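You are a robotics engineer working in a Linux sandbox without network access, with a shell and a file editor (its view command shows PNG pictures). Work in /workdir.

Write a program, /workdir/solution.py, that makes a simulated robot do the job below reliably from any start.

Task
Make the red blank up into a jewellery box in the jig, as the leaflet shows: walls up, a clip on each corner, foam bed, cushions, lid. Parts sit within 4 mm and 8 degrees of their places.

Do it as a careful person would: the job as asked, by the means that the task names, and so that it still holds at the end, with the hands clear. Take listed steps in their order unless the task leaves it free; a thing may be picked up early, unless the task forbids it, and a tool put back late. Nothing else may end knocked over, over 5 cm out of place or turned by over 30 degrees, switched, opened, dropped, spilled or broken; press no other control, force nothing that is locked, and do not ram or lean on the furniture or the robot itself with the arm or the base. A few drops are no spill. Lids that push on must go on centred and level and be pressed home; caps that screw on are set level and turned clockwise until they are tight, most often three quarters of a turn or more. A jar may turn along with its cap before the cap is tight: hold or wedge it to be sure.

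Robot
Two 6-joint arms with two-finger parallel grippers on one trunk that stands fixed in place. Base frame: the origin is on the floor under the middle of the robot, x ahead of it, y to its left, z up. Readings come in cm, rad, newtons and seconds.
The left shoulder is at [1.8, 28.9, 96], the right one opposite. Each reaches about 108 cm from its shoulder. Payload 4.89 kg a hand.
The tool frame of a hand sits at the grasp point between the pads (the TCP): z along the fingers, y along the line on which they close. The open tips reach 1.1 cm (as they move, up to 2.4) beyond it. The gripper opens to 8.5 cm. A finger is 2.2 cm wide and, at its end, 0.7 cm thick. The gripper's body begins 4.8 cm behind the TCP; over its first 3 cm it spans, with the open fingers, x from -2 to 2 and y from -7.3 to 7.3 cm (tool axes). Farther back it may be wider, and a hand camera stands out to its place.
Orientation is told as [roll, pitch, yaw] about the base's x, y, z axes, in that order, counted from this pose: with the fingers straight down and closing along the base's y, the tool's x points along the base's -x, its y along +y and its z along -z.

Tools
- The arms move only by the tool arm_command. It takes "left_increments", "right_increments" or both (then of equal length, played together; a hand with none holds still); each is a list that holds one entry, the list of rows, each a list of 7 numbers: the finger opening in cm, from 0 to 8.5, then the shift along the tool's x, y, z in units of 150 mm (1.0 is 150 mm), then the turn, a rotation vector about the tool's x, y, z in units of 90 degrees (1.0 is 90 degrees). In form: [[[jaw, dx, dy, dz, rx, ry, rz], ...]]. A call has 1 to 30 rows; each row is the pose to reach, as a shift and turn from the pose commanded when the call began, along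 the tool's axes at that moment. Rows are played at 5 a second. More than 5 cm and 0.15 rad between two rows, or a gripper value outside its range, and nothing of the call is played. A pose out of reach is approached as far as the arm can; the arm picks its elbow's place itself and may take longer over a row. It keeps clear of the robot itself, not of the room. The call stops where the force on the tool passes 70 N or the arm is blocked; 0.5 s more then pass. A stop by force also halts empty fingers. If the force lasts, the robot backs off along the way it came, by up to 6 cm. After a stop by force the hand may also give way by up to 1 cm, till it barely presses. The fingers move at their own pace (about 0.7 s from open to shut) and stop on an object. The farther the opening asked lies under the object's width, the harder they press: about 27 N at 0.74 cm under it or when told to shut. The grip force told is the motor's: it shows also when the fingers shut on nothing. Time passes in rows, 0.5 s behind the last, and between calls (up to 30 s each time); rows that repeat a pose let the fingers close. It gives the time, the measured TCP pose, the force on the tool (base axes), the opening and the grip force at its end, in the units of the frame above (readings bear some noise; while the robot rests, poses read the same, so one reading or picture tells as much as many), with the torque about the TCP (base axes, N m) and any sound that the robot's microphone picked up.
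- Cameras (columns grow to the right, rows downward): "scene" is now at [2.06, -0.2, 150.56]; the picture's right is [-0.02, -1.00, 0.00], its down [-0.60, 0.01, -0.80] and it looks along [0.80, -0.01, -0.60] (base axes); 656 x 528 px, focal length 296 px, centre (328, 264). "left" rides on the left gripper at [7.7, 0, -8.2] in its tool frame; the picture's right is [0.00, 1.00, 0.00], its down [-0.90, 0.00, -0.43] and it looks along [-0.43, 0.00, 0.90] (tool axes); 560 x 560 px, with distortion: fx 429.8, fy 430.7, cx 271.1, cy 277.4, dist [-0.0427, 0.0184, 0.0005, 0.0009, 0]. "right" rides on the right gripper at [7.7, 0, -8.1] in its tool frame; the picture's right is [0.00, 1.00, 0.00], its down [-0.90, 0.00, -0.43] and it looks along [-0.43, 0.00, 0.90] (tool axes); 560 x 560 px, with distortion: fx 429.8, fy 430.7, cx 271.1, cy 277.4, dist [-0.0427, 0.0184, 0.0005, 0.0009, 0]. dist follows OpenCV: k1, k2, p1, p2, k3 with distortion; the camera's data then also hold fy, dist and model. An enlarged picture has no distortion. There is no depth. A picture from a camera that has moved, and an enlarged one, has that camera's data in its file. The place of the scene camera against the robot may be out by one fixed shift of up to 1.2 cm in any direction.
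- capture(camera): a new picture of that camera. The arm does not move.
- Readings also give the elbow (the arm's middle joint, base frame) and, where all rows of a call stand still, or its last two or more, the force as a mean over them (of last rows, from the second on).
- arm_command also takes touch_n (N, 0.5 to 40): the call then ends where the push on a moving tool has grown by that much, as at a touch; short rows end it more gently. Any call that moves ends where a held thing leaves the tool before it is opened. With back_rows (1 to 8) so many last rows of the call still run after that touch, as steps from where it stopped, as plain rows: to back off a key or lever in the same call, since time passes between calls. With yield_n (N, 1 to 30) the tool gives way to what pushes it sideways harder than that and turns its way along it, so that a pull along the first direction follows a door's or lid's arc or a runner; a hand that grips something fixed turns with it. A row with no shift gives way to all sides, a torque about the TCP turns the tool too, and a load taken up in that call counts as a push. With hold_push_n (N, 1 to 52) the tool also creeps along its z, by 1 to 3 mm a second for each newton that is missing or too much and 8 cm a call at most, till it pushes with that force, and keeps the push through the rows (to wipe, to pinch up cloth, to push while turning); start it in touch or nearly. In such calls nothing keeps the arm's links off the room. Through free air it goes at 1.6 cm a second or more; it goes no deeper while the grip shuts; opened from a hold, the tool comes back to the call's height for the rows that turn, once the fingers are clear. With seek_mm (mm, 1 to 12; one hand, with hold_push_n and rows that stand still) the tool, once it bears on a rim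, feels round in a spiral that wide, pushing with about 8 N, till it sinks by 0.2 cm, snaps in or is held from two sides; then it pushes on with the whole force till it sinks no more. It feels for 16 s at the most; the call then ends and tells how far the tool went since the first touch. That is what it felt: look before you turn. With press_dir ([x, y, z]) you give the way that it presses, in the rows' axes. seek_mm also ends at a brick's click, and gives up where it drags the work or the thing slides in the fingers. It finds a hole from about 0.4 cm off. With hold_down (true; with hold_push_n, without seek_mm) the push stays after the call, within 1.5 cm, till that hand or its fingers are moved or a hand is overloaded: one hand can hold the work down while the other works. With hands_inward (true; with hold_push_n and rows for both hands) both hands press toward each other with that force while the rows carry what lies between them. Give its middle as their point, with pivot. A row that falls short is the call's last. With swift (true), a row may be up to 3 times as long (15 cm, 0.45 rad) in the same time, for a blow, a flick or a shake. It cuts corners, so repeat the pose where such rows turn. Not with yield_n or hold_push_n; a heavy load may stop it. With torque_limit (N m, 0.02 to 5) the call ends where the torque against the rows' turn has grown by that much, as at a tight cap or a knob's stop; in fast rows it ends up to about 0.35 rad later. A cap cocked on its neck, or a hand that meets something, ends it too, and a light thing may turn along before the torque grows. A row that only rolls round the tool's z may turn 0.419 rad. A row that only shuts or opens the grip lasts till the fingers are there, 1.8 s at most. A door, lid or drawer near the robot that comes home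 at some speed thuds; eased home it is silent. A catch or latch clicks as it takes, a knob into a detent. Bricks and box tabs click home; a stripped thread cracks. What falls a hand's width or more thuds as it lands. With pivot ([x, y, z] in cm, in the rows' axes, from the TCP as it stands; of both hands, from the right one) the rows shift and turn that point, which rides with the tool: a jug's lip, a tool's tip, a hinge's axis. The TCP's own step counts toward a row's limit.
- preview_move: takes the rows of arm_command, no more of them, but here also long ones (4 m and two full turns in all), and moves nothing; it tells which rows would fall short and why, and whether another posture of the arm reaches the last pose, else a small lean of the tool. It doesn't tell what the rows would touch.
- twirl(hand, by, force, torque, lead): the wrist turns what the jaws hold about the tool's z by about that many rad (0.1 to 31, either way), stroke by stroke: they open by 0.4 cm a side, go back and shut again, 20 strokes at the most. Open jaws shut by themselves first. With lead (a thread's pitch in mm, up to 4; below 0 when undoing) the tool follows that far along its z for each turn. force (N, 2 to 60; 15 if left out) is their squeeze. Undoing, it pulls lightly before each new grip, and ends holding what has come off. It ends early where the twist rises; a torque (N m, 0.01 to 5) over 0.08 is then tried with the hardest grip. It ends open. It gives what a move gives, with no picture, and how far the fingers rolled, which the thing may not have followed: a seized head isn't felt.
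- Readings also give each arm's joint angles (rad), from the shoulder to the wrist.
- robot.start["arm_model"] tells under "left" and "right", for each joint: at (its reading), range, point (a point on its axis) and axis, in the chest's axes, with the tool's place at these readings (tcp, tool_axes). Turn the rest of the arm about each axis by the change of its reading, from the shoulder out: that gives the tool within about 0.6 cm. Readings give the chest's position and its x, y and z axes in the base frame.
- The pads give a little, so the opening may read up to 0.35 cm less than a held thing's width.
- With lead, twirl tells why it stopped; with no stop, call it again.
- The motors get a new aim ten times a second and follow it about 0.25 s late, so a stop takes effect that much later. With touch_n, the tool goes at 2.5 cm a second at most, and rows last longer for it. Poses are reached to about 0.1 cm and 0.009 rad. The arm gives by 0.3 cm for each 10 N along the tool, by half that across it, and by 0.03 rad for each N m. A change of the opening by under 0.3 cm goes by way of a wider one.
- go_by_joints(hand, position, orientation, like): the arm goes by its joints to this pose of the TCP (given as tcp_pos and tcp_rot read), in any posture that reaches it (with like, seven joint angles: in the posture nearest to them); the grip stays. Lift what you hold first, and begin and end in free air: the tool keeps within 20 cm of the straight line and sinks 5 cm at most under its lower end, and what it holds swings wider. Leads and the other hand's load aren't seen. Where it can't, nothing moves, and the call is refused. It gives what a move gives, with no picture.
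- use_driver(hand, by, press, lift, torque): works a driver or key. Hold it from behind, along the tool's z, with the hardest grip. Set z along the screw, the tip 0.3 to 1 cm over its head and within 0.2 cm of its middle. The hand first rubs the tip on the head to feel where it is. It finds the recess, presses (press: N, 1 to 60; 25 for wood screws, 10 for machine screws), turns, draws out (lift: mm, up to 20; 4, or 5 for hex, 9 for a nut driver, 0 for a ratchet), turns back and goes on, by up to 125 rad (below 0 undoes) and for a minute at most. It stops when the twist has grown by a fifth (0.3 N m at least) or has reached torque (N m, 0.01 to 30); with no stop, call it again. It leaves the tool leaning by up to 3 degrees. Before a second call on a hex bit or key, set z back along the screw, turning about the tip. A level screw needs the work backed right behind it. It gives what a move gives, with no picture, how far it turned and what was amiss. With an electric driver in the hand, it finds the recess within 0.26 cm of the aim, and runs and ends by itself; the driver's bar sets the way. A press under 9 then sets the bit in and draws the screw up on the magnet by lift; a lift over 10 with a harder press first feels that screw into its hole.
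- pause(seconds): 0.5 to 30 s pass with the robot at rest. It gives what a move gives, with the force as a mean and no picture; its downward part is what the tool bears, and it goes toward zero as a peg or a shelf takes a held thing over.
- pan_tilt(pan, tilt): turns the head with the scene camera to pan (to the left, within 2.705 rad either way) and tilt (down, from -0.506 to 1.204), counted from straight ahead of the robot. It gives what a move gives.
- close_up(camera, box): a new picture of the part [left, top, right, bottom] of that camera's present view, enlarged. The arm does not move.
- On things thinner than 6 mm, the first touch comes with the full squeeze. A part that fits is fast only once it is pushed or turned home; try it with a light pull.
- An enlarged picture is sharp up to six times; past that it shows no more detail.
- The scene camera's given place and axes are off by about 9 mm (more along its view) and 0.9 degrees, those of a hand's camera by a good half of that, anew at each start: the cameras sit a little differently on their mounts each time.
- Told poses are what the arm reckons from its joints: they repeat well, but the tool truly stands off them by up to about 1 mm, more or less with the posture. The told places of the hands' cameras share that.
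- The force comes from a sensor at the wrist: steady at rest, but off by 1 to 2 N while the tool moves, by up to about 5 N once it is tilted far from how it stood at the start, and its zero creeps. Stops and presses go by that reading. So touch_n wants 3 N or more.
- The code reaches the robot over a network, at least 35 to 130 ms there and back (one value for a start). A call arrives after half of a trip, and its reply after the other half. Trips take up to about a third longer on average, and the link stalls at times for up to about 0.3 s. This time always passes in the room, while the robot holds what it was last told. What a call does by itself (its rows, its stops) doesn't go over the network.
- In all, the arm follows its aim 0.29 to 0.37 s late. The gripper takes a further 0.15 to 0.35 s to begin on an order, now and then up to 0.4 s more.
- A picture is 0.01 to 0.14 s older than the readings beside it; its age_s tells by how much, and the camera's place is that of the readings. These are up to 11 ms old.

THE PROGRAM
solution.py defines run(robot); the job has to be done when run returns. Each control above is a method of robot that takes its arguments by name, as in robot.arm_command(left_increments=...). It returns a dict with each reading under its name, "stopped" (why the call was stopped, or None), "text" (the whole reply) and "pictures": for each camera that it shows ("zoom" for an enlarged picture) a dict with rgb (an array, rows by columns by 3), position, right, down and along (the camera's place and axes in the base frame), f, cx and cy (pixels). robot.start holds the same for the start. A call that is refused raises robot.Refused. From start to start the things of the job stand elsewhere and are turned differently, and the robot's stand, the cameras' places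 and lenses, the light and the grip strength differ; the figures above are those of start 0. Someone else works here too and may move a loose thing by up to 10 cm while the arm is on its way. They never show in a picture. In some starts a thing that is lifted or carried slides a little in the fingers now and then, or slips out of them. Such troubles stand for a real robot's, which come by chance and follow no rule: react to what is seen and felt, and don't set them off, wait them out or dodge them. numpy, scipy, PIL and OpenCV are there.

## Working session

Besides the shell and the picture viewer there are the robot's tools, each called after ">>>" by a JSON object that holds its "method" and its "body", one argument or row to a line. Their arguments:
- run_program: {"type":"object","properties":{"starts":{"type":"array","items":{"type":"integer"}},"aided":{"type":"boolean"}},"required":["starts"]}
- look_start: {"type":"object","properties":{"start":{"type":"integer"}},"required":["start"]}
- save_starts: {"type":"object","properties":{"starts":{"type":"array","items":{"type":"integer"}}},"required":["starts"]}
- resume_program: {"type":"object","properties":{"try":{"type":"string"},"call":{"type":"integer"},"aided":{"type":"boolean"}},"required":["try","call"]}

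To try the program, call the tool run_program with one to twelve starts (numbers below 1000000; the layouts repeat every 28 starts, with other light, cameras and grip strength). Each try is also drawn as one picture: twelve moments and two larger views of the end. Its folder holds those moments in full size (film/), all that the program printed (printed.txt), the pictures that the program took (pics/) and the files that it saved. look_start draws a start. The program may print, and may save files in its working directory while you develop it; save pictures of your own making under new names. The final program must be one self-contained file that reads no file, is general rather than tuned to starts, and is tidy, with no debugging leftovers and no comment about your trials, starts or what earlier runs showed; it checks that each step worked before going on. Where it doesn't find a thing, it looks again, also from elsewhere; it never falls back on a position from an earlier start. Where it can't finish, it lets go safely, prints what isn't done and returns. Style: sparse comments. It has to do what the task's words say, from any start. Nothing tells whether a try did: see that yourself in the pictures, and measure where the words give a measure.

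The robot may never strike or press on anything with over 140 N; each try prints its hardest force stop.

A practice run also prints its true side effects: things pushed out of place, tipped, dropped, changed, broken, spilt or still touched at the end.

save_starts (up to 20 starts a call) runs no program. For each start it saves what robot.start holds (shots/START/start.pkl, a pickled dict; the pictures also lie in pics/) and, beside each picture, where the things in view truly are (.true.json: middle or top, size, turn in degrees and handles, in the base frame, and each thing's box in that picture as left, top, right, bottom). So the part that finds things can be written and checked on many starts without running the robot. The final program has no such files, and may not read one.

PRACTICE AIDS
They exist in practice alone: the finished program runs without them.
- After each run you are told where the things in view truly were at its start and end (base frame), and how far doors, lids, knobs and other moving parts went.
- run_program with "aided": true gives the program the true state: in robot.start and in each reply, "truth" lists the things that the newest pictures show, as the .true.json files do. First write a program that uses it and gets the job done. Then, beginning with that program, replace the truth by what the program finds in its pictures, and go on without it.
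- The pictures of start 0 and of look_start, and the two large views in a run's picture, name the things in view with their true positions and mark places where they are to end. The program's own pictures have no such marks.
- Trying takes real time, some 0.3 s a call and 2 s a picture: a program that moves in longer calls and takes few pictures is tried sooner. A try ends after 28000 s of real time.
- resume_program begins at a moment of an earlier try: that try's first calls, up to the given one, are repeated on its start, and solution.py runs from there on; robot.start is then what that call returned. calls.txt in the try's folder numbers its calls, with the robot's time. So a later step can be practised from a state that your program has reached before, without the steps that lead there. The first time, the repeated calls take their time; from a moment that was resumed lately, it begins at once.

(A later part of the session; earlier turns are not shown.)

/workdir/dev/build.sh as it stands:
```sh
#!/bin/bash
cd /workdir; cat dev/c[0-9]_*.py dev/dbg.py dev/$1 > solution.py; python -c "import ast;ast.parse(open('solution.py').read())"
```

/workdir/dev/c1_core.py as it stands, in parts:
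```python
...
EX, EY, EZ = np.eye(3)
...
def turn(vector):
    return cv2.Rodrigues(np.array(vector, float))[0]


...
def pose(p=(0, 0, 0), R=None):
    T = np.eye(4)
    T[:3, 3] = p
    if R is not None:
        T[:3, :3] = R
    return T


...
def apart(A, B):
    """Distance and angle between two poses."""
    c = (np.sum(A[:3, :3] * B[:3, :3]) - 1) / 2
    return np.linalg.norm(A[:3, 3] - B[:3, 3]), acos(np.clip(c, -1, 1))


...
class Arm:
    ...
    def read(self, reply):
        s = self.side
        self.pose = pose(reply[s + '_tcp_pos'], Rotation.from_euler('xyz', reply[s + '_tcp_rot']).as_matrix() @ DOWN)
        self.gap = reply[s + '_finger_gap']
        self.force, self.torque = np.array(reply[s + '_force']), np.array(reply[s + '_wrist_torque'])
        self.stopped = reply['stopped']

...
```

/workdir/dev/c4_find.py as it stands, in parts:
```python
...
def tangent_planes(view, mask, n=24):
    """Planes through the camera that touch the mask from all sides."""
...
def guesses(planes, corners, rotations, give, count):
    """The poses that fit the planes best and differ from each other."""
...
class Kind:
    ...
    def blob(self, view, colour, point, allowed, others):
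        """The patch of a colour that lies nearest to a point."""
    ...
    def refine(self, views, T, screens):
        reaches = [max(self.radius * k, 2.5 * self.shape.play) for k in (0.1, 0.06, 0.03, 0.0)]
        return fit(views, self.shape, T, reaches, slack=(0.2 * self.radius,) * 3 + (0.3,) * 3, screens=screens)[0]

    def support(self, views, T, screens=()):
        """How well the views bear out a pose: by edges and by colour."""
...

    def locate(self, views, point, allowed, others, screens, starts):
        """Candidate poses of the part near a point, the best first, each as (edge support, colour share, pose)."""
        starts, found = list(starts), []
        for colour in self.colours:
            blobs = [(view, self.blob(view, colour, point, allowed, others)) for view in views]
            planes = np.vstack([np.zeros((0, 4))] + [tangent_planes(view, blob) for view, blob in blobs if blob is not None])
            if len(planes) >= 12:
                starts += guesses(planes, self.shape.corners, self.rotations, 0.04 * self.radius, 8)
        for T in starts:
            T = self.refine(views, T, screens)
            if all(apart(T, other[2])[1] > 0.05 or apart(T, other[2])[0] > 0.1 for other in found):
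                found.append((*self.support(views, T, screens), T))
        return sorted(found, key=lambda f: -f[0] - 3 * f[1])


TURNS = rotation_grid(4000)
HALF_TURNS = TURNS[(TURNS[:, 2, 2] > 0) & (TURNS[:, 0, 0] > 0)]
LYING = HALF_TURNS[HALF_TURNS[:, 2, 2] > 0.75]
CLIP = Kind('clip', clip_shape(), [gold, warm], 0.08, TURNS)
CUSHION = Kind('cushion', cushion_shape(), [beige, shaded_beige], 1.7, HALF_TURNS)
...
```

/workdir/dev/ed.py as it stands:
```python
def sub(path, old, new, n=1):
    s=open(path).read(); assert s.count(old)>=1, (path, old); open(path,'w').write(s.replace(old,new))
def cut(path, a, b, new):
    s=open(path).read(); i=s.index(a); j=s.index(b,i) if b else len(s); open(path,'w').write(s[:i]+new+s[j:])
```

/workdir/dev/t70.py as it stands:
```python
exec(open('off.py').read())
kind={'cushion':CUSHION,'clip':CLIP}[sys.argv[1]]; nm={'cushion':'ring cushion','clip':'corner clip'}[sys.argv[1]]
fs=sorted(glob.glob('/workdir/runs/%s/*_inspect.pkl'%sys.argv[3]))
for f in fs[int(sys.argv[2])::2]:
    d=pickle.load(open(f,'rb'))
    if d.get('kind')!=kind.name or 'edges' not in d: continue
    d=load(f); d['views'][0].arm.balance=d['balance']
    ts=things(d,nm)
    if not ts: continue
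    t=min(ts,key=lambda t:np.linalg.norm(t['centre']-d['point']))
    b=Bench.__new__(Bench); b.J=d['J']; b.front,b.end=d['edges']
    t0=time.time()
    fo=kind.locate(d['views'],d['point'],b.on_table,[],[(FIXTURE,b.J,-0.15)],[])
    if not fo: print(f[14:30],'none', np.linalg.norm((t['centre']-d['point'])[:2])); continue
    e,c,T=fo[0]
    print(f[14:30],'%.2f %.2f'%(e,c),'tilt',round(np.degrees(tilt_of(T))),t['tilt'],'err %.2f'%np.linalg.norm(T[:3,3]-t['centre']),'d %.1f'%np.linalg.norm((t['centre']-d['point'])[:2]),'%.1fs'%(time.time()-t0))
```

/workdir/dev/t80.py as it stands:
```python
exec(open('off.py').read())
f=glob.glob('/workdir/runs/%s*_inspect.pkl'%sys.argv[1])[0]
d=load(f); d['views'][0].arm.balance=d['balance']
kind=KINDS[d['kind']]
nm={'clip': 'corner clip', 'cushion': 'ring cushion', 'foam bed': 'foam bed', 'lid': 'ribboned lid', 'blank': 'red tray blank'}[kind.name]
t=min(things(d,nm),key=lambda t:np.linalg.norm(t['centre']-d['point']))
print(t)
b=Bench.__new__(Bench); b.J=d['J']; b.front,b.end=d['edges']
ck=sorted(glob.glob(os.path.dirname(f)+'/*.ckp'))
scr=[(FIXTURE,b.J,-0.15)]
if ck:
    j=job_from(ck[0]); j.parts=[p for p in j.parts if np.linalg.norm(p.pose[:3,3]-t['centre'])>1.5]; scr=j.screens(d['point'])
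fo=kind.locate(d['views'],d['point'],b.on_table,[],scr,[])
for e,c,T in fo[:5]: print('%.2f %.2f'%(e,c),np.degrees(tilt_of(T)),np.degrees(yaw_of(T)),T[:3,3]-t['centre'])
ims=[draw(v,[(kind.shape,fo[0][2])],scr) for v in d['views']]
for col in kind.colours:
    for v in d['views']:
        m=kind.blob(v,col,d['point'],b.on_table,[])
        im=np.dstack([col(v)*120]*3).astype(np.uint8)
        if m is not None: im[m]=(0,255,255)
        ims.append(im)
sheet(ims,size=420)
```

View /workdir/v/a.png

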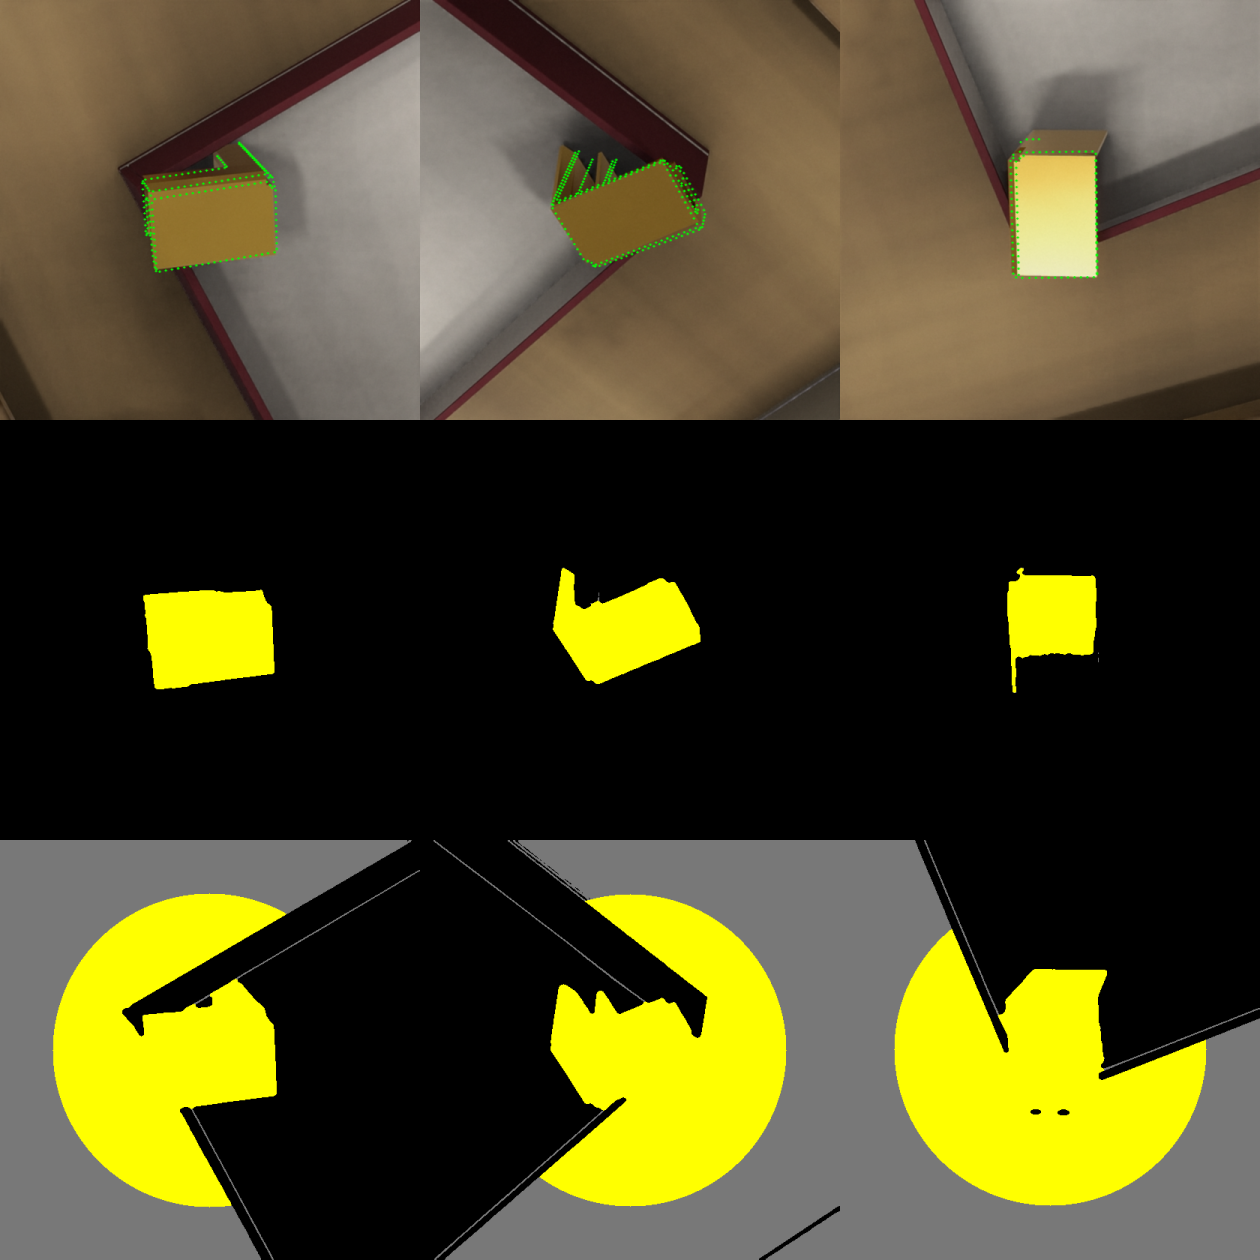

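```bash
cd /workdir/dev; python - <<'E'
exec(open('ed.py').read())
cut('c4_find.py','    def locate(','TURNS = rotation_grid','''    def locate(self, views, point, allowed, others, screens, starts):
        """The best pose of the part near a point as (edge support, colour share, pose), or None."""
        starts, found = list(starts), []
        for colour in self.colours:
            blobs = [(view, self.blob(view, colour, point, allowed, others)) for view in views]
            planes = np.vstack([np.zeros((0, 4))] + [tangent_planes(view, blob) for view, blob in blobs if blob is not None])
            if len(planes) >= 12:
                starts += guesses(planes, self.shape.corners, self.rotations, 0.04 * self.radius, 8)
        for keep in (3, 1, 1):
            for T in starts:
                T = self.refine(views, T, screens)
                if all(apart(T, other[2])[1] > 0.02 or apart(T, other[2])[0] > 0.05 for other in found):
                    found.append((*self.support(views, T, screens), T))
            found.sort(key=lambda f: -f[0] - 3 * f[1])
            starts = [T @ pose(R=turn(0.12 * s * axis)) for *_, T in found[:keep] for axis in (EX, EY, EZ) for s in (1, -1)]
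        return found


''')
E
python t80.py 021_start95/0061; python t80.py 021_start94/0074
(OMP_NUM_THREADS=1 timeout 500 python t70.py clip 0 '021*' > /tmp/b0.txt 2>&1 &) ; OMP_NUM_THREADS=1 timeout 500 python t70.py clip 1 '021*' > /tmp/b1.txt 2>&1; sleep 8; paste <(cat /tmp/a0.txt /tmp/a1.txt | sort | cut -c1-50) <(cat /tmp/b0.txt /tmp/b1.txt | sort | cut -c17-)
```

```text
{'name': 'corner clip', 'centre': [94.5, -20.3, 74.0], 'size': [2.4, 2.4, 1.6], 'yaw': -23.0, 'tilt': 0, 'foot_top_z': [73.2, 74.8]}
3.46 0.63 1.4168683921708918 156.74767183055516 [-0.028  0.073  0.115]
3.26 0.63 1.157668794851271 155.72842974542283 [-0.034  0.077  0.133]
2.64 0.63 2.8864773145265397 155.9079867911164 [-0.032  0.068  0.116]
2.54 0.63 2.5307738119663696 158.1220160921882 [-0.005  0.098  0.085]
2.41 0.65 9.641639755318801 156.46053663376335 [-0.077 -0.044  0.271]
{'name': 'corner clip', 'centre': [100.9, -19.3, 74.3], 'size': [2.4, 2.4, 1.6], 'yaw': 162.0, 'tilt': 90, 'foot_top_z': [73.0, 75.6]}
3.54 0.76 89.8027883644383 63.32770466808725 [ 0.061  0.04  -0.06 ]
3.47 0.76 91.38097926036835 64.05216527287892 [ 0.06   0.042 -0.035]
2.98 0.76 90.77225902928339 61.2386508705069 [ 0.061  0.044 -0.083]
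2.95 0.76 91.34830437378785 60.57537001664731 [ 0.073  0.047 -0.101]
2.79 0.76 90.60731158455755 64.3087565192047 [ 0.044  0.098 -0.024]
021_start101/005 2.36 0.96 tilt 89 90 err 0.02 d 0	 2.81 0.95 tilt 90 90 err 0.09 d 0.1 2.0s
021_start101/006 4.03 0.68 tilt 2 0 err 0.04 d 0.6	 4.39 0.89 tilt 1 0 err 0.08 d 0.5 2.1s
021_start101/006 4.07 0.89 tilt 2 0 err 0.04 d 0.5	 4.73 0.68 tilt 0 0 err 0.04 d 0.6 1.8s
021_start101/007 3.22 0.90 tilt 40 38 err 0.12 d 0	 3.58 0.91 tilt 37 38 err 0.08 d 0.3 2.2s
021_start102/005 2.76 0.75 tilt 3 0 err 0.10 d 0.7	 3.94 0.73 tilt 0 0 err 0.10 d 0.7 1.8s
021_start102/006 4.62 0.93 tilt 1 0 err 0.10 d 0.7	 4.62 0.93 tilt 1 0 err 0.10 d 0.7 1.9s
021_start102/006 4.84 0.92 tilt 2 0 err 0.12 d 0.6	 4.84 0.92 tilt 2 0 err 0.12 d 0.6 1.7s
021_start102/007 3.95 0.94 tilt 1 0 err 0.05 d 0.5	 4.45 0.93 tilt 1 0 err 0.15 d 0.5 2.0s
021_start104/005 5.58 0.93 tilt 1 0 err 0.17 d 0.5	 5.64 0.92 tilt 1 0 err 0.17 d 0.5 1.9s
021_start104/006 5.12 0.94 tilt 0 0 err 0.14 d 0.5	 5.12 0.94 tilt 0 0 err 0.14 d 0.5 1.9s
021_start104/006 5.92 0.93 tilt 0 0 err 0.18 d 0.4	 5.92 0.93 tilt 0 0 err 0.18 d 0.4 2.1s
021_start104/007 6.13 0.94 tilt 1 0 err 0.20 d 0.9	 6.13 0.94 tilt 1 0 err 0.20 d 0.9 1.9s
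021_start109/005 5.81 0.91 tilt 1 0 err 0.20 d 0.5	 5.81 0.91 tilt 1 0 err 0.20 d 0.5 1.8s
021_start109/006 5.44 0.93 tilt 1 0 err 0.23 d 0.5	 5.44 0.93 tilt 1 0 err 0.23 d 0.5 2.1s
021_start109/006 8.74 0.92 tilt 180 180 err 0.24 d	 8.74 0.92 tilt 180 180 err 0.24 d 0.4 2.1s
021_start109/007 5.29 0.90 tilt 1 0 err 0.24 d 0.5	 5.58 0.91 tilt 0 0 err 0.18 d 0.5 1.8s
021_start86/0055 3.15 0.93 tilt 3 0 err 0.13 d 0.4	 3.99 0.93 tilt 1 0 err 0.14 d 0.4 1.8s
021_start86/0061 3.68 0.92 tilt 1 0 err 0.06 d 0.4	 3.68 0.92 tilt 1 0 err 0.06 d 0.4 1.8s
021_start86/0067 4.77 0.95 tilt 91 90 err 0.13 d 0	 4.77 0.95 tilt 91 90 err 0.13 d 0.3 2.0s
021_start86/0073 4.45 0.93 tilt 1 0 err 0.04 d 0.5	 4.45 0.93 tilt 1 0 err 0.04 d 0.5 1.8s
021_start87/0055 2.07 0.91 tilt 3 0 err 0.25 d 0.6	 2.58 0.91 tilt 1 0 err 0.24 d 0.6 1.9s
021_start87/0061 2.13 0.91 tilt 1 0 err 0.26 d 0.5	 2.53 0.91 tilt 1 0 err 0.28 d 0.5 1.7s
021_start87/0067 4.29 0.86 tilt 90 90 err 0.21 d 0	 4.29 0.86 tilt 90 90 err 0.21 d 0.4 2.2s
021_start87/0073 4.20 0.91 tilt 1 0 err 0.25 d 0.4	 4.20 0.91 tilt 1 0 err 0.25 d 0.4 2.0s
021_start91/0055 5.20 0.93 tilt 1 0 err 0.07 d 0.4	 5.20 0.93 tilt 1 0 err 0.07 d 0.4 1.8s
021_start91/0061 5.47 0.93 tilt 1 0 err 0.10 d 0.5	 5.47 0.93 tilt 1 0 err 0.10 d 0.5 1.8s
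021_start91/0067 4.93 0.94 tilt 2 0 err 0.12 d 0.4	 5.06 0.93 tilt 1 0 err 0.12 d 0.4 1.8s
021_start91/0073 4.73 0.92 tilt 0 0 err 0.11 d 0.5	 4.73 0.92 tilt 0 0 err 0.11 d 0.5 2.3s
021_start93/0055 4.41 0.92 tilt 2 0 err 0.17 d 0.5	 5.01 0.92 tilt 3 0 err 0.15 d 0.5 1.9s
021_start93/0061 4.39 0.93 tilt 0 0 err 0.17 d 0.4	 4.39 0.93 tilt 0 0 err 0.17 d 0.4 1.7s
021_start93/0067 5.01 0.92 tilt 0 0 err 0.24 d 0.2	 5.01 0.92 tilt 0 0 err 0.24 d 0.2 1.9s
021_start93/0073 4.48 0.93 tilt 0 0 err 0.18 d 0.4	 4.48 0.93 tilt 0 0 err 0.18 d 0.4 2.1s
021_start94/0068 4.94 0.90 tilt 2 0 err 0.09 d 0.6	 4.94 0.90 tilt 2 0 err 0.09 d 0.6 1.8s
021_start94/0074 0.43 0.75 tilt 85 90 err 0.22 d 0	 3.01 0.76 tilt 90 90 err 0.12 d 0.2 1.9s
021_start94/0080 5.21 0.96 tilt 42 41 err 0.10 d 0	 5.21 0.96 tilt 42 41 err 0.10 d 0.7 1.8s
021_start94/0086 5.07 0.91 tilt 1 0 err 0.09 d 0.3	 5.07 0.91 tilt 1 0 err 0.09 d 0.3 1.8s
021_start95/0055 4.03 0.83 tilt 1 0 err 0.14 d 0.4	 4.03 0.83 tilt 1 0 err 0.14 d 0.4 1.8s
021_start95/0061 1.02 0.59 tilt 22 0 err 0.66 d 0.	 3.30 0.63 tilt 1 0 err 0.14 d 0.4 1.6s
021_start95/0067 2.91 0.89 tilt 3 0 err 0.16 d 0.5	 2.97 0.89 tilt 2 0 err 0.17 d 0.5 1.8s
021_start95/0073 2.55 0.92 tilt 5 0 err 0.17 d 0.4	 3.46 0.92 tilt 1 0 err 0.24 d 0.4 1.7s
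021_start95/0079 -0.20 0.32 tilt 101 0 err 33.19 d	 0.87 0.33 tilt 78 0 err 33.06 d 34.4 1.5s
021_start98/0055 4.70 0.94 tilt 2 0 err 0.22 d 0.3	 5.11 0.92 tilt 1 0 err 0.21 d 0.3 1.8s
021_start98/0061 5.79 0.95 tilt 1 0 err 0.17 d 0.5	 5.79 0.95 tilt 1 0 err 0.17 d 0.5 1.9s
021_start98/0067 5.27 0.91 tilt 1 0 err 0.23 d 0.5	 5.27 0.91 tilt 1 0 err 0.23 d 0.5 1.6s
021_start98/0073 5.93 0.92 tilt 0 0 err 0.14 d 0.4	 5.93 0.92 tilt 0 0 err 0.14 d 0.4 1.8s
021_start99/0055 5.60 0.79 tilt 33 32 err 0.08 d 0	 5.60 0.79 tilt 33 32 err 0.08 d 0.4 1.9s
021_start99/0061 5.10 0.94 tilt 1 0 err 0.12 d 0.6	 5.10 0.94 tilt 1 0 err 0.12 d 0.6 1.8s
021_start99/0067 6.03 0.90 tilt 0 0 err 0.06 d 0.4	 6.03 0.90 tilt 0 0 err 0.06 d 0.4 1.9s
021_start99/0073 4.45 0.92 tilt 1 0 err 0.07 d 0.5	 4.45 0.92 tilt 1 0 err 0.07 d 0.5 1.8s
```

```bash
cd /workdir/dev; (OMP_NUM_THREADS=1 timeout 500 python t70.py cushion 0 '02[01]*' > /tmp/b0.txt 2>&1 &) ; OMP_NUM_THREADS=1 timeout 500 python t70.py cushion 1 '02[01]*' > /tmp/b1.txt 2>&1; sleep 15; cat /tmp/b0.txt /tmp/b1.txt | sort | awk '{printf "%s | ", $0; if (NR%2==0) print ""}'; sed -i 's/"""The best pose of the part near a point as (edge support, colour share, pose), or None."""/"""Candidate poses of the part near a point, the best first, each as (edge support, colour share, pose)."""/' c4_find.py; ./build.sh e_0.py
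```

```text
020_start56/0043 3.43 0.96 tilt 2 0 err 0.05 d 0.3 2.1s | 020_start56/0049 3.47 0.94 tilt 35 33 err 0.11 d 0.1 2.1s | 
020_start56/0369 3.38 0.95 tilt 2 0 err 0.04 d 0.0 2.2s | 020_start56/0397 3.56 0.93 tilt 35 33 err 0.10 d 0.0 2.1s | 
020_start56/0409 3.56 0.94 tilt 35 33 err 0.12 d 0.0 2.1s | 020_start57/0043 3.26 0.96 tilt 30 28 err 0.13 d 0.2 2.0s | 
020_start57/0049 3.24 0.95 tilt 2 0 err 0.13 d 0.2 2.2s | 020_start57/0401 3.65 0.95 tilt 2 0 err 0.14 d 0.0 2.3s | 
020_start57/0429 3.51 0.96 tilt 29 28 err 0.14 d 0.1 2.0s | 020_start57/0446 3.52 0.95 tilt 4 0 err 0.17 d 0.0 2.1s | 
020_start60/0043 3.50 0.94 tilt 2 0 err 0.08 d 0.2 2.2s | 020_start60/0049 3.40 0.93 tilt 0 0 err 0.09 d 0.2 2.3s | 
020_start61/0043 4.24 0.97 tilt 91 90 err 0.17 d 0.3 2.1s | 020_start61/0049 3.68 0.96 tilt 0 0 err 0.09 d 0.3 2.2s | 
020_start61/0334 3.60 0.95 tilt 2 0 err 0.10 d 0.1 2.2s | 020_start61/0348 0.24 0.96 tilt 65 0 err 2.29 d 9.4 2.1s | 
020_start61/0358 3.32 0.94 tilt 1 0 err 0.07 d 0.3 2.3s | 020_start61/0386 4.25 0.97 tilt 90 90 err 0.18 d 0.1 2.2s | 
020_start61/0403 3.14 0.94 tilt 3 0 err 0.03 d 0.1 2.1s | 020_start64/0043 3.23 0.97 tilt 27 26 err 0.05 d 0.3 2.3s | 
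020_start64/0049 3.67 0.96 tilt 2 0 err 0.06 d 0.1 2.5s | 020_start68/0043 3.44 0.92 tilt 2 0 err 0.08 d 0.2 2.6s | 
020_start68/0049 3.88 0.87 tilt 2 0 err 0.04 d 0.4 2.5s | 020_start68/0398 3.51 0.92 tilt 1 0 err 0.08 d 0.0 2.4s | 
020_start68/0408 3.40 0.91 tilt 1 0 err 0.08 d 0.1 2.3s | 020_start68/0433 3.48 0.91 tilt 1 0 err 0.06 d 0.2 2.4s | 
020_start68/0450 none 62.65394964710356 | 020_start68/0475 3.45 0.91 tilt 1 0 err 0.10 d 0.3 2.6s | 
020_start68/0492 none 41.75832435536905 | 020_start72/0043 3.55 0.95 tilt 1 0 err 0.16 d 0.6 2.2s | 
020_start72/0049 3.29 0.93 tilt 3 0 err 0.12 d 0.5 2.5s | 020_start75/0043 3.01 0.98 tilt 18 18 err 0.30 d 0.3 2.6s | 
020_start75/0049 3.67 0.95 tilt 2 0 err 0.21 d 0.8 2.4s | 020_start77/0043 3.47 0.94 tilt 3 0 err 0.02 d 0.1 2.6s | 
020_start77/0049 3.37 0.96 tilt 1 0 err 0.08 d 0.3 2.6s | 020_start78/0043 3.49 0.96 tilt 2 0 err 0.08 d 0.2 2.7s | 
020_start78/0049 3.50 0.97 tilt 1 0 err 0.05 d 0.4 2.3s | 020_start78/0363 3.36 0.97 tilt 2 0 err 0.11 d 0.0 3.1s | 
020_start78/0391 none 9.324531383765352 | 020_start78/0401 3.51 0.95 tilt 2 0 err 0.06 d 0.3 3.3s | 
020_start80/0043 3.40 0.92 tilt 89 90 err 0.12 d 0.3 2.3s | 020_start80/0049 3.21 0.93 tilt 2 0 err 0.02 d 0.2 2.7s | 
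020_start80/0346 3.22 0.93 tilt 2 0 err 0.06 d 0.0 2.6s | 020_start80/0374 3.54 0.92 tilt 90 90 err 0.13 d 0.1 2.4s | 
020_start80/0391 4.25 0.86 tilt 89 90 err 0.09 d 0.4 2.1s | 020_start83/0043 3.00 0.96 tilt 1 0 err 0.15 d 0.3 2.4s | 
020_start83/0049 3.38 0.96 tilt 1 0 err 0.11 d 0.1 2.4s | 021_start101/004 3.34 0.96 tilt 2 0 err 0.03 d 0.1 2.5s | 
021_start101/004 3.89 0.93 tilt 1 0 err 0.04 d 0.3 2.9s | 021_start102/004 3.31 0.94 tilt 19 17 err 0.04 d 0.2 2.5s | 
021_start102/004 3.38 0.95 tilt 34 34 err 0.04 d 0.3 2.5s | 021_start104/004 2.97 0.97 tilt 24 23 err 0.20 d 0.5 2.3s | 
021_start104/004 3.28 0.97 tilt 2 0 err 0.12 d 0.1 2.4s | 021_start109/004 3.72 0.95 tilt 23 23 err 0.03 d 0.2 2.5s | 
021_start109/004 3.78 0.91 tilt 0 0 err 0.21 d 0.4 2.4s | 021_start86/0043 2.99 0.97 tilt 1 0 err 0.04 d 0.5 2.5s | 
021_start86/0049 3.58 0.97 tilt 2 0 err 0.03 d 0.4 2.5s | 021_start87/0043 3.82 0.97 tilt 2 2 err 0.14 d 0.5 2.5s | 
021_start87/0049 2.40 0.96 tilt 2 0 err 0.26 d 0.2 2.3s | 021_start91/0043 3.06 0.95 tilt 27 27 err 0.11 d 0.1 2.6s | 
021_start91/0049 4.01 0.94 tilt 91 90 err 0.08 d 0.2 2.2s | 021_start93/0043 3.16 0.97 tilt 35 32 err 0.14 d 0.0 2.4s | 
021_start93/0049 3.39 0.92 tilt 1 0 err 0.17 d 1.1 2.4s | 021_start94/0056 3.49 0.90 tilt 2 0 err 0.06 d 0.2 2.5s | 
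021_start94/0062 3.29 0.90 tilt 2 0 err 0.05 d 0.5 2.5s | 021_start95/0043 3.17 0.92 tilt 1 0 err 0.20 d 0.2 2.8s | 
021_start95/0049 2.72 0.94 tilt 1 0 err 0.15 d 0.3 2.6s | 021_start98/0043 3.67 0.92 tilt 1 0 err 0.15 d 0.1 2.3s | 
021_start98/0049 3.35 0.94 tilt 8 7 err 0.15 d 0.3 2.5s | 021_start99/0043 3.66 0.94 tilt 1 0 err 0.04 d 0.4 2.4s | 
021_start99/0049 3.42 0.94 tilt 2 0 err 0.02 d 0.4 2.7s | 
```

>>> {"method": "run_program", "body": {
  "starts": [112,116,120,123,124,128],
  "aided": true
}}

```text
start 112: the program ran to its end; ended at 1237 s after 541 calls; force stops 0; side effects: none; picture: runs/022_start112/film.png
truly, at the start (base frame, cm): red tray blank middle [84.2, 9.0, 77.1], turned -90.0 degrees; corner clip middle [70.9, -11.7, 73.8], turned -165.0 degrees; corner clip middle [93.7, -39.7, 75.2], turned 28.0 degrees; corner clip middle [75.5, -4.3, 75.2], turned -116.0 degrees; corner clip middle [86.1, -26.1, 75.2], turned -93.0 degrees; foam bed middle [80.3, -45.8, 75.2], turned 110.0 degrees; ring cushion middle [99.5, -34.2, 75.0], turned 103.0 degrees; ring cushion middle [87.4, -31.8, 75.7], turned 104.0 degrees; ribboned lid middle [84.5, 31.0, 76.1], turned -173.0 degrees; red tray blank near wall middle [77.7, 9.0, 77.1], turned to -0.0 degrees (shut 90.0, open 0.0); red tray blank left wall middle [84.2, 17.0, 77.1], turned to -0.0 degrees (shut 90.0, open 0.0); red tray blank right wall middle [84.2, 1.0, 77.1], turned to -0.0 degrees (shut 90.0, open 0.0); red tray blank far wall middle [90.7, 9.0, 77.1], turned to -0.0 degrees (shut 90.0, open 0.0)
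truly, at the end (base frame, cm): red tray blank middle [86.3, -11.5, 75.3], turned -90.0 degrees; corner clip middle [81.9, -17.3, 77.7], turned 180.0 degrees; ribboned lid middle [86.2, -11.5, 79.0], turned -90.0 degrees; kitchen scale tare button middle [29.5, -64.0, 73.9], slid to -0.0 (shut 0.0, open 0.2); kitchen scale middle [35.0, -72.6, 72.9], turned 180.0 degrees
truly, parts that move: red tray blank near wall turns from 90 (shut) to 0 (open) degrees: -0 at the start, -0 to 90 on the way, 85.5 at the end; red tray blank left wall turns from 90 (shut) to 0 (open) degrees: -0 at the start, -0 to 89 on the way, 87.5 at the end; red tray blank right wall turns from 90 (shut) to 0 (open) degrees: -0 at the start, -0 to 89.9 on the way, 87.1 at the end; red tray blank far wall turns from 90 (shut) to 0 (open) degrees: -0 at the start, -0 to 89.4 on the way, 88.4 at the end; front right blank near short wall turns from 0 (shut) to 90 (open) degrees: 0 at the start, 0 to 0 on the way, 0 at the end; front right blank right long wall turns from 0 (shut) to 90 (open) degrees: 0 at the start, 0 to 0 on the way, 0 at the end; kitchen scale tare button slides from 0 (shut) to 2 (open) mm: -0 at the start, -0 to -0 on the way, -0 at the end; front left blank near short wall turns from 0 (shut) to 90 (open) degrees: 0 at the start, 0 to 0 on the way, 0 at the end
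The box is made up.

start 116: the program ran to its end; ended at 1313 s after 557 calls; force stops 0; side effects: none; picture: runs/022_start116/film.png
truly, at the start (base frame, cm): red tray blank middle [79.2, 19.0, 77.1], turned -90.0 degrees; corner clip middle [88.7, -31.6, 75.2], turned 1.0 degrees; corner clip middle [81.4, -24.8, 75.2], turned 73.0 degrees; corner clip middle [97.7, 5.4, 73.8], turned -75.0 degrees; corner clip middle [95.1, -5.2, 74.4], turned -129.0 degrees; foam bed middle [75.9, -39.8, 75.2], turned 32.0 degrees; ring cushion middle [88.8, -16.5, 75.7], turned 103.0 degrees; ring cushion middle [70.2, -20.6, 75.7], turned -92.0 degrees; ribboned lid middle [81.5, 44.8, 75.9], turned 133.0 degrees; red tray blank left wall middle [79.2, 27.0, 77.1], turned to -0.0 degrees (shut 90.0, open 0.0); red tray blank near wall middle [72.7, 19.0, 77.1], turned to -0.0 degrees (shut 90.0, open 0.0); red tray blank far wall middle [85.7, 19.0, 77.1], turned to -0.0 degrees (shut 90.0, open 0.0); red tray blank right wall middle [79.2, 11.0, 77.1], turned to -0.0 degrees (shut 90.0, open 0.0); front left blank near short wall middle [93.5, 30.6, 73.1], turned to 0.0 degrees (shut 0.0, open 90.0); front left blank left long wall middle [99.7, 37.0, 73.1], turned to 0.0 degrees (shut 0.0, open 90.0); box blank middle [100.0, 31.0, 73.1], turned -87.0 degrees
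truly, at the end (base frame, cm): red tray blank middle [81.3, -1.5, 75.3], turned -90.0 degrees; corner clip middle [76.9, 4.3, 77.7], turned 90.0 degrees; ribboned lid middle [81.2, -1.4, 79.0], turned -90.0 degrees; kitchen scale middle [30.0, -62.6, 72.9], turned 180.0 degrees
truly, parts that move: red tray blank left wall turns from 90 (shut) to 0 (open) degrees: -0 at the start, -0 to 89.2 on the way, 88 at the end; red tray blank near wall turns from 90 (shut) to 0 (open) degrees: -0 at the start, -0 to 88.9 on the way, 85.6 at the end; red tray blank far wall turns from 90 (shut) to 0 (open) degrees: -0 at the start, -0 to 89.6 on the way, 88.5 at the end; red tray blank right wall turns from 90 (shut) to 0 (open) degrees: -0 at the start, -0 to 90.6 on the way, 87 at the end; front left blank near short wall turns from 0 (shut) to 90 (open) degrees: 0 at the start, 0 to 0 on the way, 0 at the end; front left blank left long wall turns from 0 (shut) to 90 (open) degrees: 0 at the start, 0 to 0 on the way, 0 at the end; front right blank near short wall turns from 0 (shut) to 90 (open) degrees: 0 at the start, 0 to 0 on the way, 0 at the end; front right blank right long wall turns from 0 (shut) to 90 (open) degrees: 0 at the start, 0 to 0 on the way, 0 at the end
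The box is made up.

start 120: the program ran to its end; ended at 1262 s after 540 calls; force stops 0; side effects: none; picture: runs/022_start120/film.png
truly, at the start (base frame, cm): red tray blank middle [84.2, 9.0, 77.1], turned -90.0 degrees; corner clip middle [75.6, -13.7, 75.2], turned 25.0 degrees; corner clip middle [72.9, -22.1, 74.1], turned -26.0 degrees; corner clip middle [95.0, -36.9, 75.2], turned 66.0 degrees; foam bed middle [78.1, -43.5, 75.2], turned -155.0 degrees; ring cushion middle [79.7, -30.5, 75.7], turned 100.0 degrees; ring cushion middle [99.2, -29.6, 75.8], turned -51.0 degrees; ribboned lid middle [90.2, 29.2, 76.1], turned -154.0 degrees; red tray blank near wall middle [77.7, 9.0, 77.1], turned to -0.0 degrees (shut 90.0, open 0.0); red tray blank left wall middle [84.2, 17.0, 77.1], turned to -0.0 degrees (shut 90.0, open 0.0); red tray blank right wall middle [84.2, 1.0, 77.1], turned to -0.0 degrees (shut 90.0, open 0.0); forming jig middle [86.2, -11.5, 75.7], turned -90.0 degrees; plywood board middle [84.2, -9.0, 75.0], turned -90.0 degrees; red tray blank far wall middle [90.7, 9.0, 77.1], turned to -0.0 degrees (shut 90.0, open 0.0)
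truly, at the end (base frame, cm): red tray blank middle [86.3, -11.5, 75.3], turned -90.0 degrees; corner clip middle [90.5, -17.3, 77.7], turned -90.0 degrees; ribboned lid middle [86.2, -11.5, 79.0], turned -90.0 degrees; kitchen scale tare button middle [29.5, -64.0, 73.9], slid to -0.0 (shut 0.0, open 0.2); kitchen scale middle [35.0, -72.6, 72.9], turned 180.0 degrees
truly, parts that move: red tray blank near wall turns from 90 (shut) to 0 (open) degrees: -0 at the start, -0 to 89 on the way, 85.7 at the end; red tray blank left wall turns from 90 (shut) to 0 (open) degrees: -0 at the start, -0 to 88.9 on the way, 88.7 at the end; red tray blank right wall turns from 90 (shut) to 0 (open) degrees: -0 at the start, -0 to 87.7 on the way, 85.9 at the end; red tray blank far wall turns from 90 (shut) to 0 (open) degrees: -0 at the start, -0 to 89.8 on the way, 88.2 at the end; front right blank near short wall turns from 0 (shut) to 90 (open) degrees: 0 at the start, 0 to 0 on the way, 0 at the end; front right blank right long wall turns from 0 (shut) to 90 (open) degrees: 0 at the start, 0 to 0 on the way, 0 at the end; front left blank near short wall turns from 0 (shut) to 90 (open) degrees: 0 at the start, 0 to 0 on the way, 0 at the end; front left blank left long wall turns from 0 (shut) to 90 (open) degrees: 0 at the start, 0 to 0 on the way, 0 at the end
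The box is made up.

start 123: the program ran to its end; ended at 1305 s after 542 calls; force stops 0; side effects: none; picture: runs/022_start123/film.png
truly, at the start (base frame, cm): red tray blank middle [79.2, 4.0, 77.1], turned -90.0 degrees; corner clip middle [72.0, -33.2, 75.2], turned 106.0 degrees; corner clip middle [71.3, -44.7, 75.2], turned 63.0 degrees; corner clip middle [94.5, -20.3, 74.0], turned -23.0 degrees; corner clip middle [93.3, -31.5, 75.4], turned 144.0 degrees; foam bed middle [79.2, -47.5, 75.2], turned -90.0 degrees; ring cushion middle [94.5, -38.5, 74.3], turned -93.0 degrees; ring cushion middle [88.5, -50.8, 75.7], turned 178.0 degrees; ribboned lid middle [73.2, 27.5, 75.8], turned 175.0 degrees; red tray blank near wall middle [72.7, 4.0, 77.1], turned to -0.0 degrees (shut 90.0, open 0.0); red tray blank left wall middle [79.2, 12.0, 77.1], turned to -0.0 degrees (shut 90.0, open 0.0); red tray blank right wall middle [79.2, -4.0, 77.1], turned to -0.0 degrees (shut 90.0, open 0.0); red tray blank far wall middle [85.7, 4.0, 77.1], turned to -0.0 degrees (shut 90.0, open 0.0); forming jig middle [81.2, -16.5, 75.7], turned -90.0 degrees; plywood board middle [79.2, -14.0, 75.0], turned -90.0 degrees
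truly, at the end (base frame, cm): red tray blank middle [81.3, -16.5, 75.3], turned -90.0 degrees; corner clip middle [85.5, -10.8, 77.7], turned 0.0 degrees; ribboned lid middle [81.2, -16.6, 79.0], turned -90.0 degrees
truly, parts that move: red tray blank near wall turns from 90 (shut) to 0 (open) degrees: -0 at the start, -0 to 90.1 on the way, 85.4 at the end; red tray blank left wall turns from 90 (shut) to 0 (open) degrees: -0 at the start, -0 to 92.1 on the way, 89.1 at the end; red tray blank right wall turns from 90 (shut) to 0 (open) degrees: -0 at the start, -0 to 88 on the way, 85.8 at the end; red tray blank far wall turns from 90 (shut) to 0 (open) degrees: -0 at the start, -0 to 89.9 on the way, 88.5 at the end; front right blank near short wall turns from 0 (shut) to 90 (open) degrees: 0 at the start, 0 to 0 on the way, 0 at the end; front right blank right long wall turns from 0 (shut) to 90 (open) degrees: 0 at the start, 0 to 0 on the way, 0 at the end; front left blank near short wall turns from 0 (shut) to 90 (open) degrees: 0 at the start, 0 to 0 on the way, 0 at the end; front left blank left long wall turns from 0 (shut) to 90 (open) degrees: 0 at the start, 0 to 0 on the way, 0 at the end
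The box is made up.

start 124: the program ran to its end; ended at 1217 s after 525 calls; force stops 1, the hardest at 70 N; side effects: none; picture: runs/022_start124/film.png
truly, at the start (base frame, cm): red tray blank middle [84.2, 14.0, 77.1], turned -90.0 degrees; corner clip middle [100.9, -9.6, 74.0], turned 75.0 degrees; corner clip middle [101.0, -26.2, 74.0], turned 89.0 degrees; corner clip middle [76.0, 3.5, 75.2], turned -138.0 degrees; corner clip middle [78.1, -44.1, 75.2], turned 8.0 degrees; foam bed middle [88.1, -36.8, 75.2], turned -16.0 degrees; ring cushion middle [75.6, -33.4, 75.7], turned 43.0 degrees; ring cushion middle [74.1, -14.4, 75.7], turned -20.0 degrees; ribboned lid middle [81.1, 36.7, 76.1], turned 172.0 degrees; red tray blank near wall middle [77.7, 14.0, 77.1], turned to -0.0 degrees (shut 90.0, open 0.0); red tray blank left wall middle [84.2, 22.0, 77.1], turned to -0.0 degrees (shut 90.0, open 0.0); red tray blank right wall middle [84.2, 6.0, 77.1], turned to -0.0 degrees (shut 90.0, open 0.0); red tray blank far wall middle [90.7, 14.0, 77.1], turned to -0.0 degrees (shut 90.0, open 0.0)
truly, at the end (base frame, cm): red tray blank middle [86.3, -6.5, 75.3], turned -90.0 degrees; corner clip middle [81.9, -12.3, 77.7], turned -180.0 degrees; corner clip middle [81.9, -0.7, 77.7], turned 90.0 degrees; ring cushion middle [86.2, -9.2, 76.7], turned -90.0 degrees; ribboned lid middle [86.2, -6.5, 79.0], turned -90.0 degrees; kitchen scale tare button middle [29.5, -59.0, 73.9], slid to -0.0 (shut 0.0, open 0.2); kitchen scale middle [35.0, -67.6, 72.9], turned 180.0 degrees
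truly, parts that move: red tray blank near wall turns from 90 (shut) to 0 (open) degrees: -0 at the start, -0 to 89.6 on the way, 85.4 at the end; red tray blank left wall turns from 90 (shut) to 0 (open) degrees: -0 at the start, -0 to 89.1 on the way, 88.2 at the end; red tray blank right wall turns from 90 (shut) to 0 (open) degrees: -0 at the start, -0 to 89.2 on the way, 86.4 at the end; red tray blank far wall turns from 90 (shut) to 0 (open) degrees: -0 at the start, -0 to 89.2 on the way, 88.5 at the end; front right blank near short wall turns from 0 (shut) to 90 (open) degrees: 0 at the start, 0 to 0 on the way, 0 at the end; front right blank right long wall turns from 0 (shut) to 90 (open) degrees: 0 at the start, 0 to 0 on the way, 0 at the end; kitchen scale tare button slides from 0 (shut) to 2 (open) mm: -0 at the start, -0 to -0 on the way, -0 at the end; front left blank near short wall turns from 0 (shut) to 90 (open) degrees: 0 at the start, 0 to 0 on the way, 0 at the end
The box is made up.

start 128: the program ran to its end; ended at 1284 s after 541 calls; force stops 0; side effects: none; picture: runs/022_start128/film.png
truly, at the start (base frame, cm): red tray blank middle [79.2, 19.0, 77.1], turned -90.0 degrees; corner clip middle [95.2, -21.4, 74.1], turned -162.0 degrees; corner clip middle [83.7, -37.3, 75.2], turned -29.0 degrees; corner clip middle [89.0, -33.9, 75.2], turned 104.0 degrees; corner clip middle [84.2, -14.0, 75.2], turned -115.0 degrees; foam bed middle [73.2, -35.4, 75.2], turned -173.0 degrees; ring cushion middle [72.4, -14.9, 75.7], turned 18.0 degrees; ring cushion middle [69.3, -6.8, 75.7], turned -108.0 degrees; ribboned lid middle [78.1, 45.0, 75.8], turned -88.0 degrees; red tray blank near wall middle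 [72.7, 19.0, 77.1], turned to -0.0 degrees (shut 90.0, open 0.0); red tray blank left wall middle [79.2, 27.0, 77.1], turned to -0.0 degrees (shut 90.0, open 0.0); red tray blank right wall middle [79.2, 11.0, 77.1], turned to -0.0 degrees (shut 90.0, open 0.0); red tray blank far wall middle [85.7, 19.0, 77.1], turned to -0.0 degrees (shut 90.0, open 0.0); plywood board middle [79.2, 1.0, 75.0], turned -90.0 degrees; forming jig middle [81.2, -1.5, 75.7], turned -90.0 degrees; front left blank near short wall middle [93.5, 30.6, 73.1], turned to 0.0 degrees (shut 0.0, open 90.0)
truly, at the end (base frame, cm): red tray blank middle [81.3, -1.5, 75.3], turned -90.0 degrees; ribboned lid middle [81.2, -1.5, 79.0], turned 90.0 degrees; kitchen scale middle [30.0, -62.6, 72.9], turned 180.0 degrees
truly, parts that move: red tray blank near wall turns from 90 (shut) to 0 (open) degrees: -0 at the start, -0 to 89.7 on the way, 85.2 at the end; red tray blank left wall turns from 90 (shut) to 0 (open) degrees: -0 at the start, -0 to 88.8 on the way, 87.1 at the end; red tray blank right wall turns from 90 (shut) to 0 (open) degrees: -0 at the start, -0 to 88.6 on the way, 87.6 at the end; red tray blank far wall turns from 90 (shut) to 0 (open) degrees: -0 at the start, -0 to 90.2 on the way, 88.7 at the end; front left blank near short wall turns from 0 (shut) to 90 (open) degrees: 0 at the start, 0 to 0 on the way, 0 at the end; front right blank near short wall turns from 0 (shut) to 90 (open) degrees: 0 at the start, 0 to 0 on the way, 0 at the end; front right blank right long wall turns from 0 (shut) to 90 (open) degrees: 0 at the start, 0 to 0 on the way, 0 at the end; front left blank left long wall turns from 0 (shut) to 90 (open) degrees: 0 at the start, 0 to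 0 on the way, 0 at the end
The box is made up.
```

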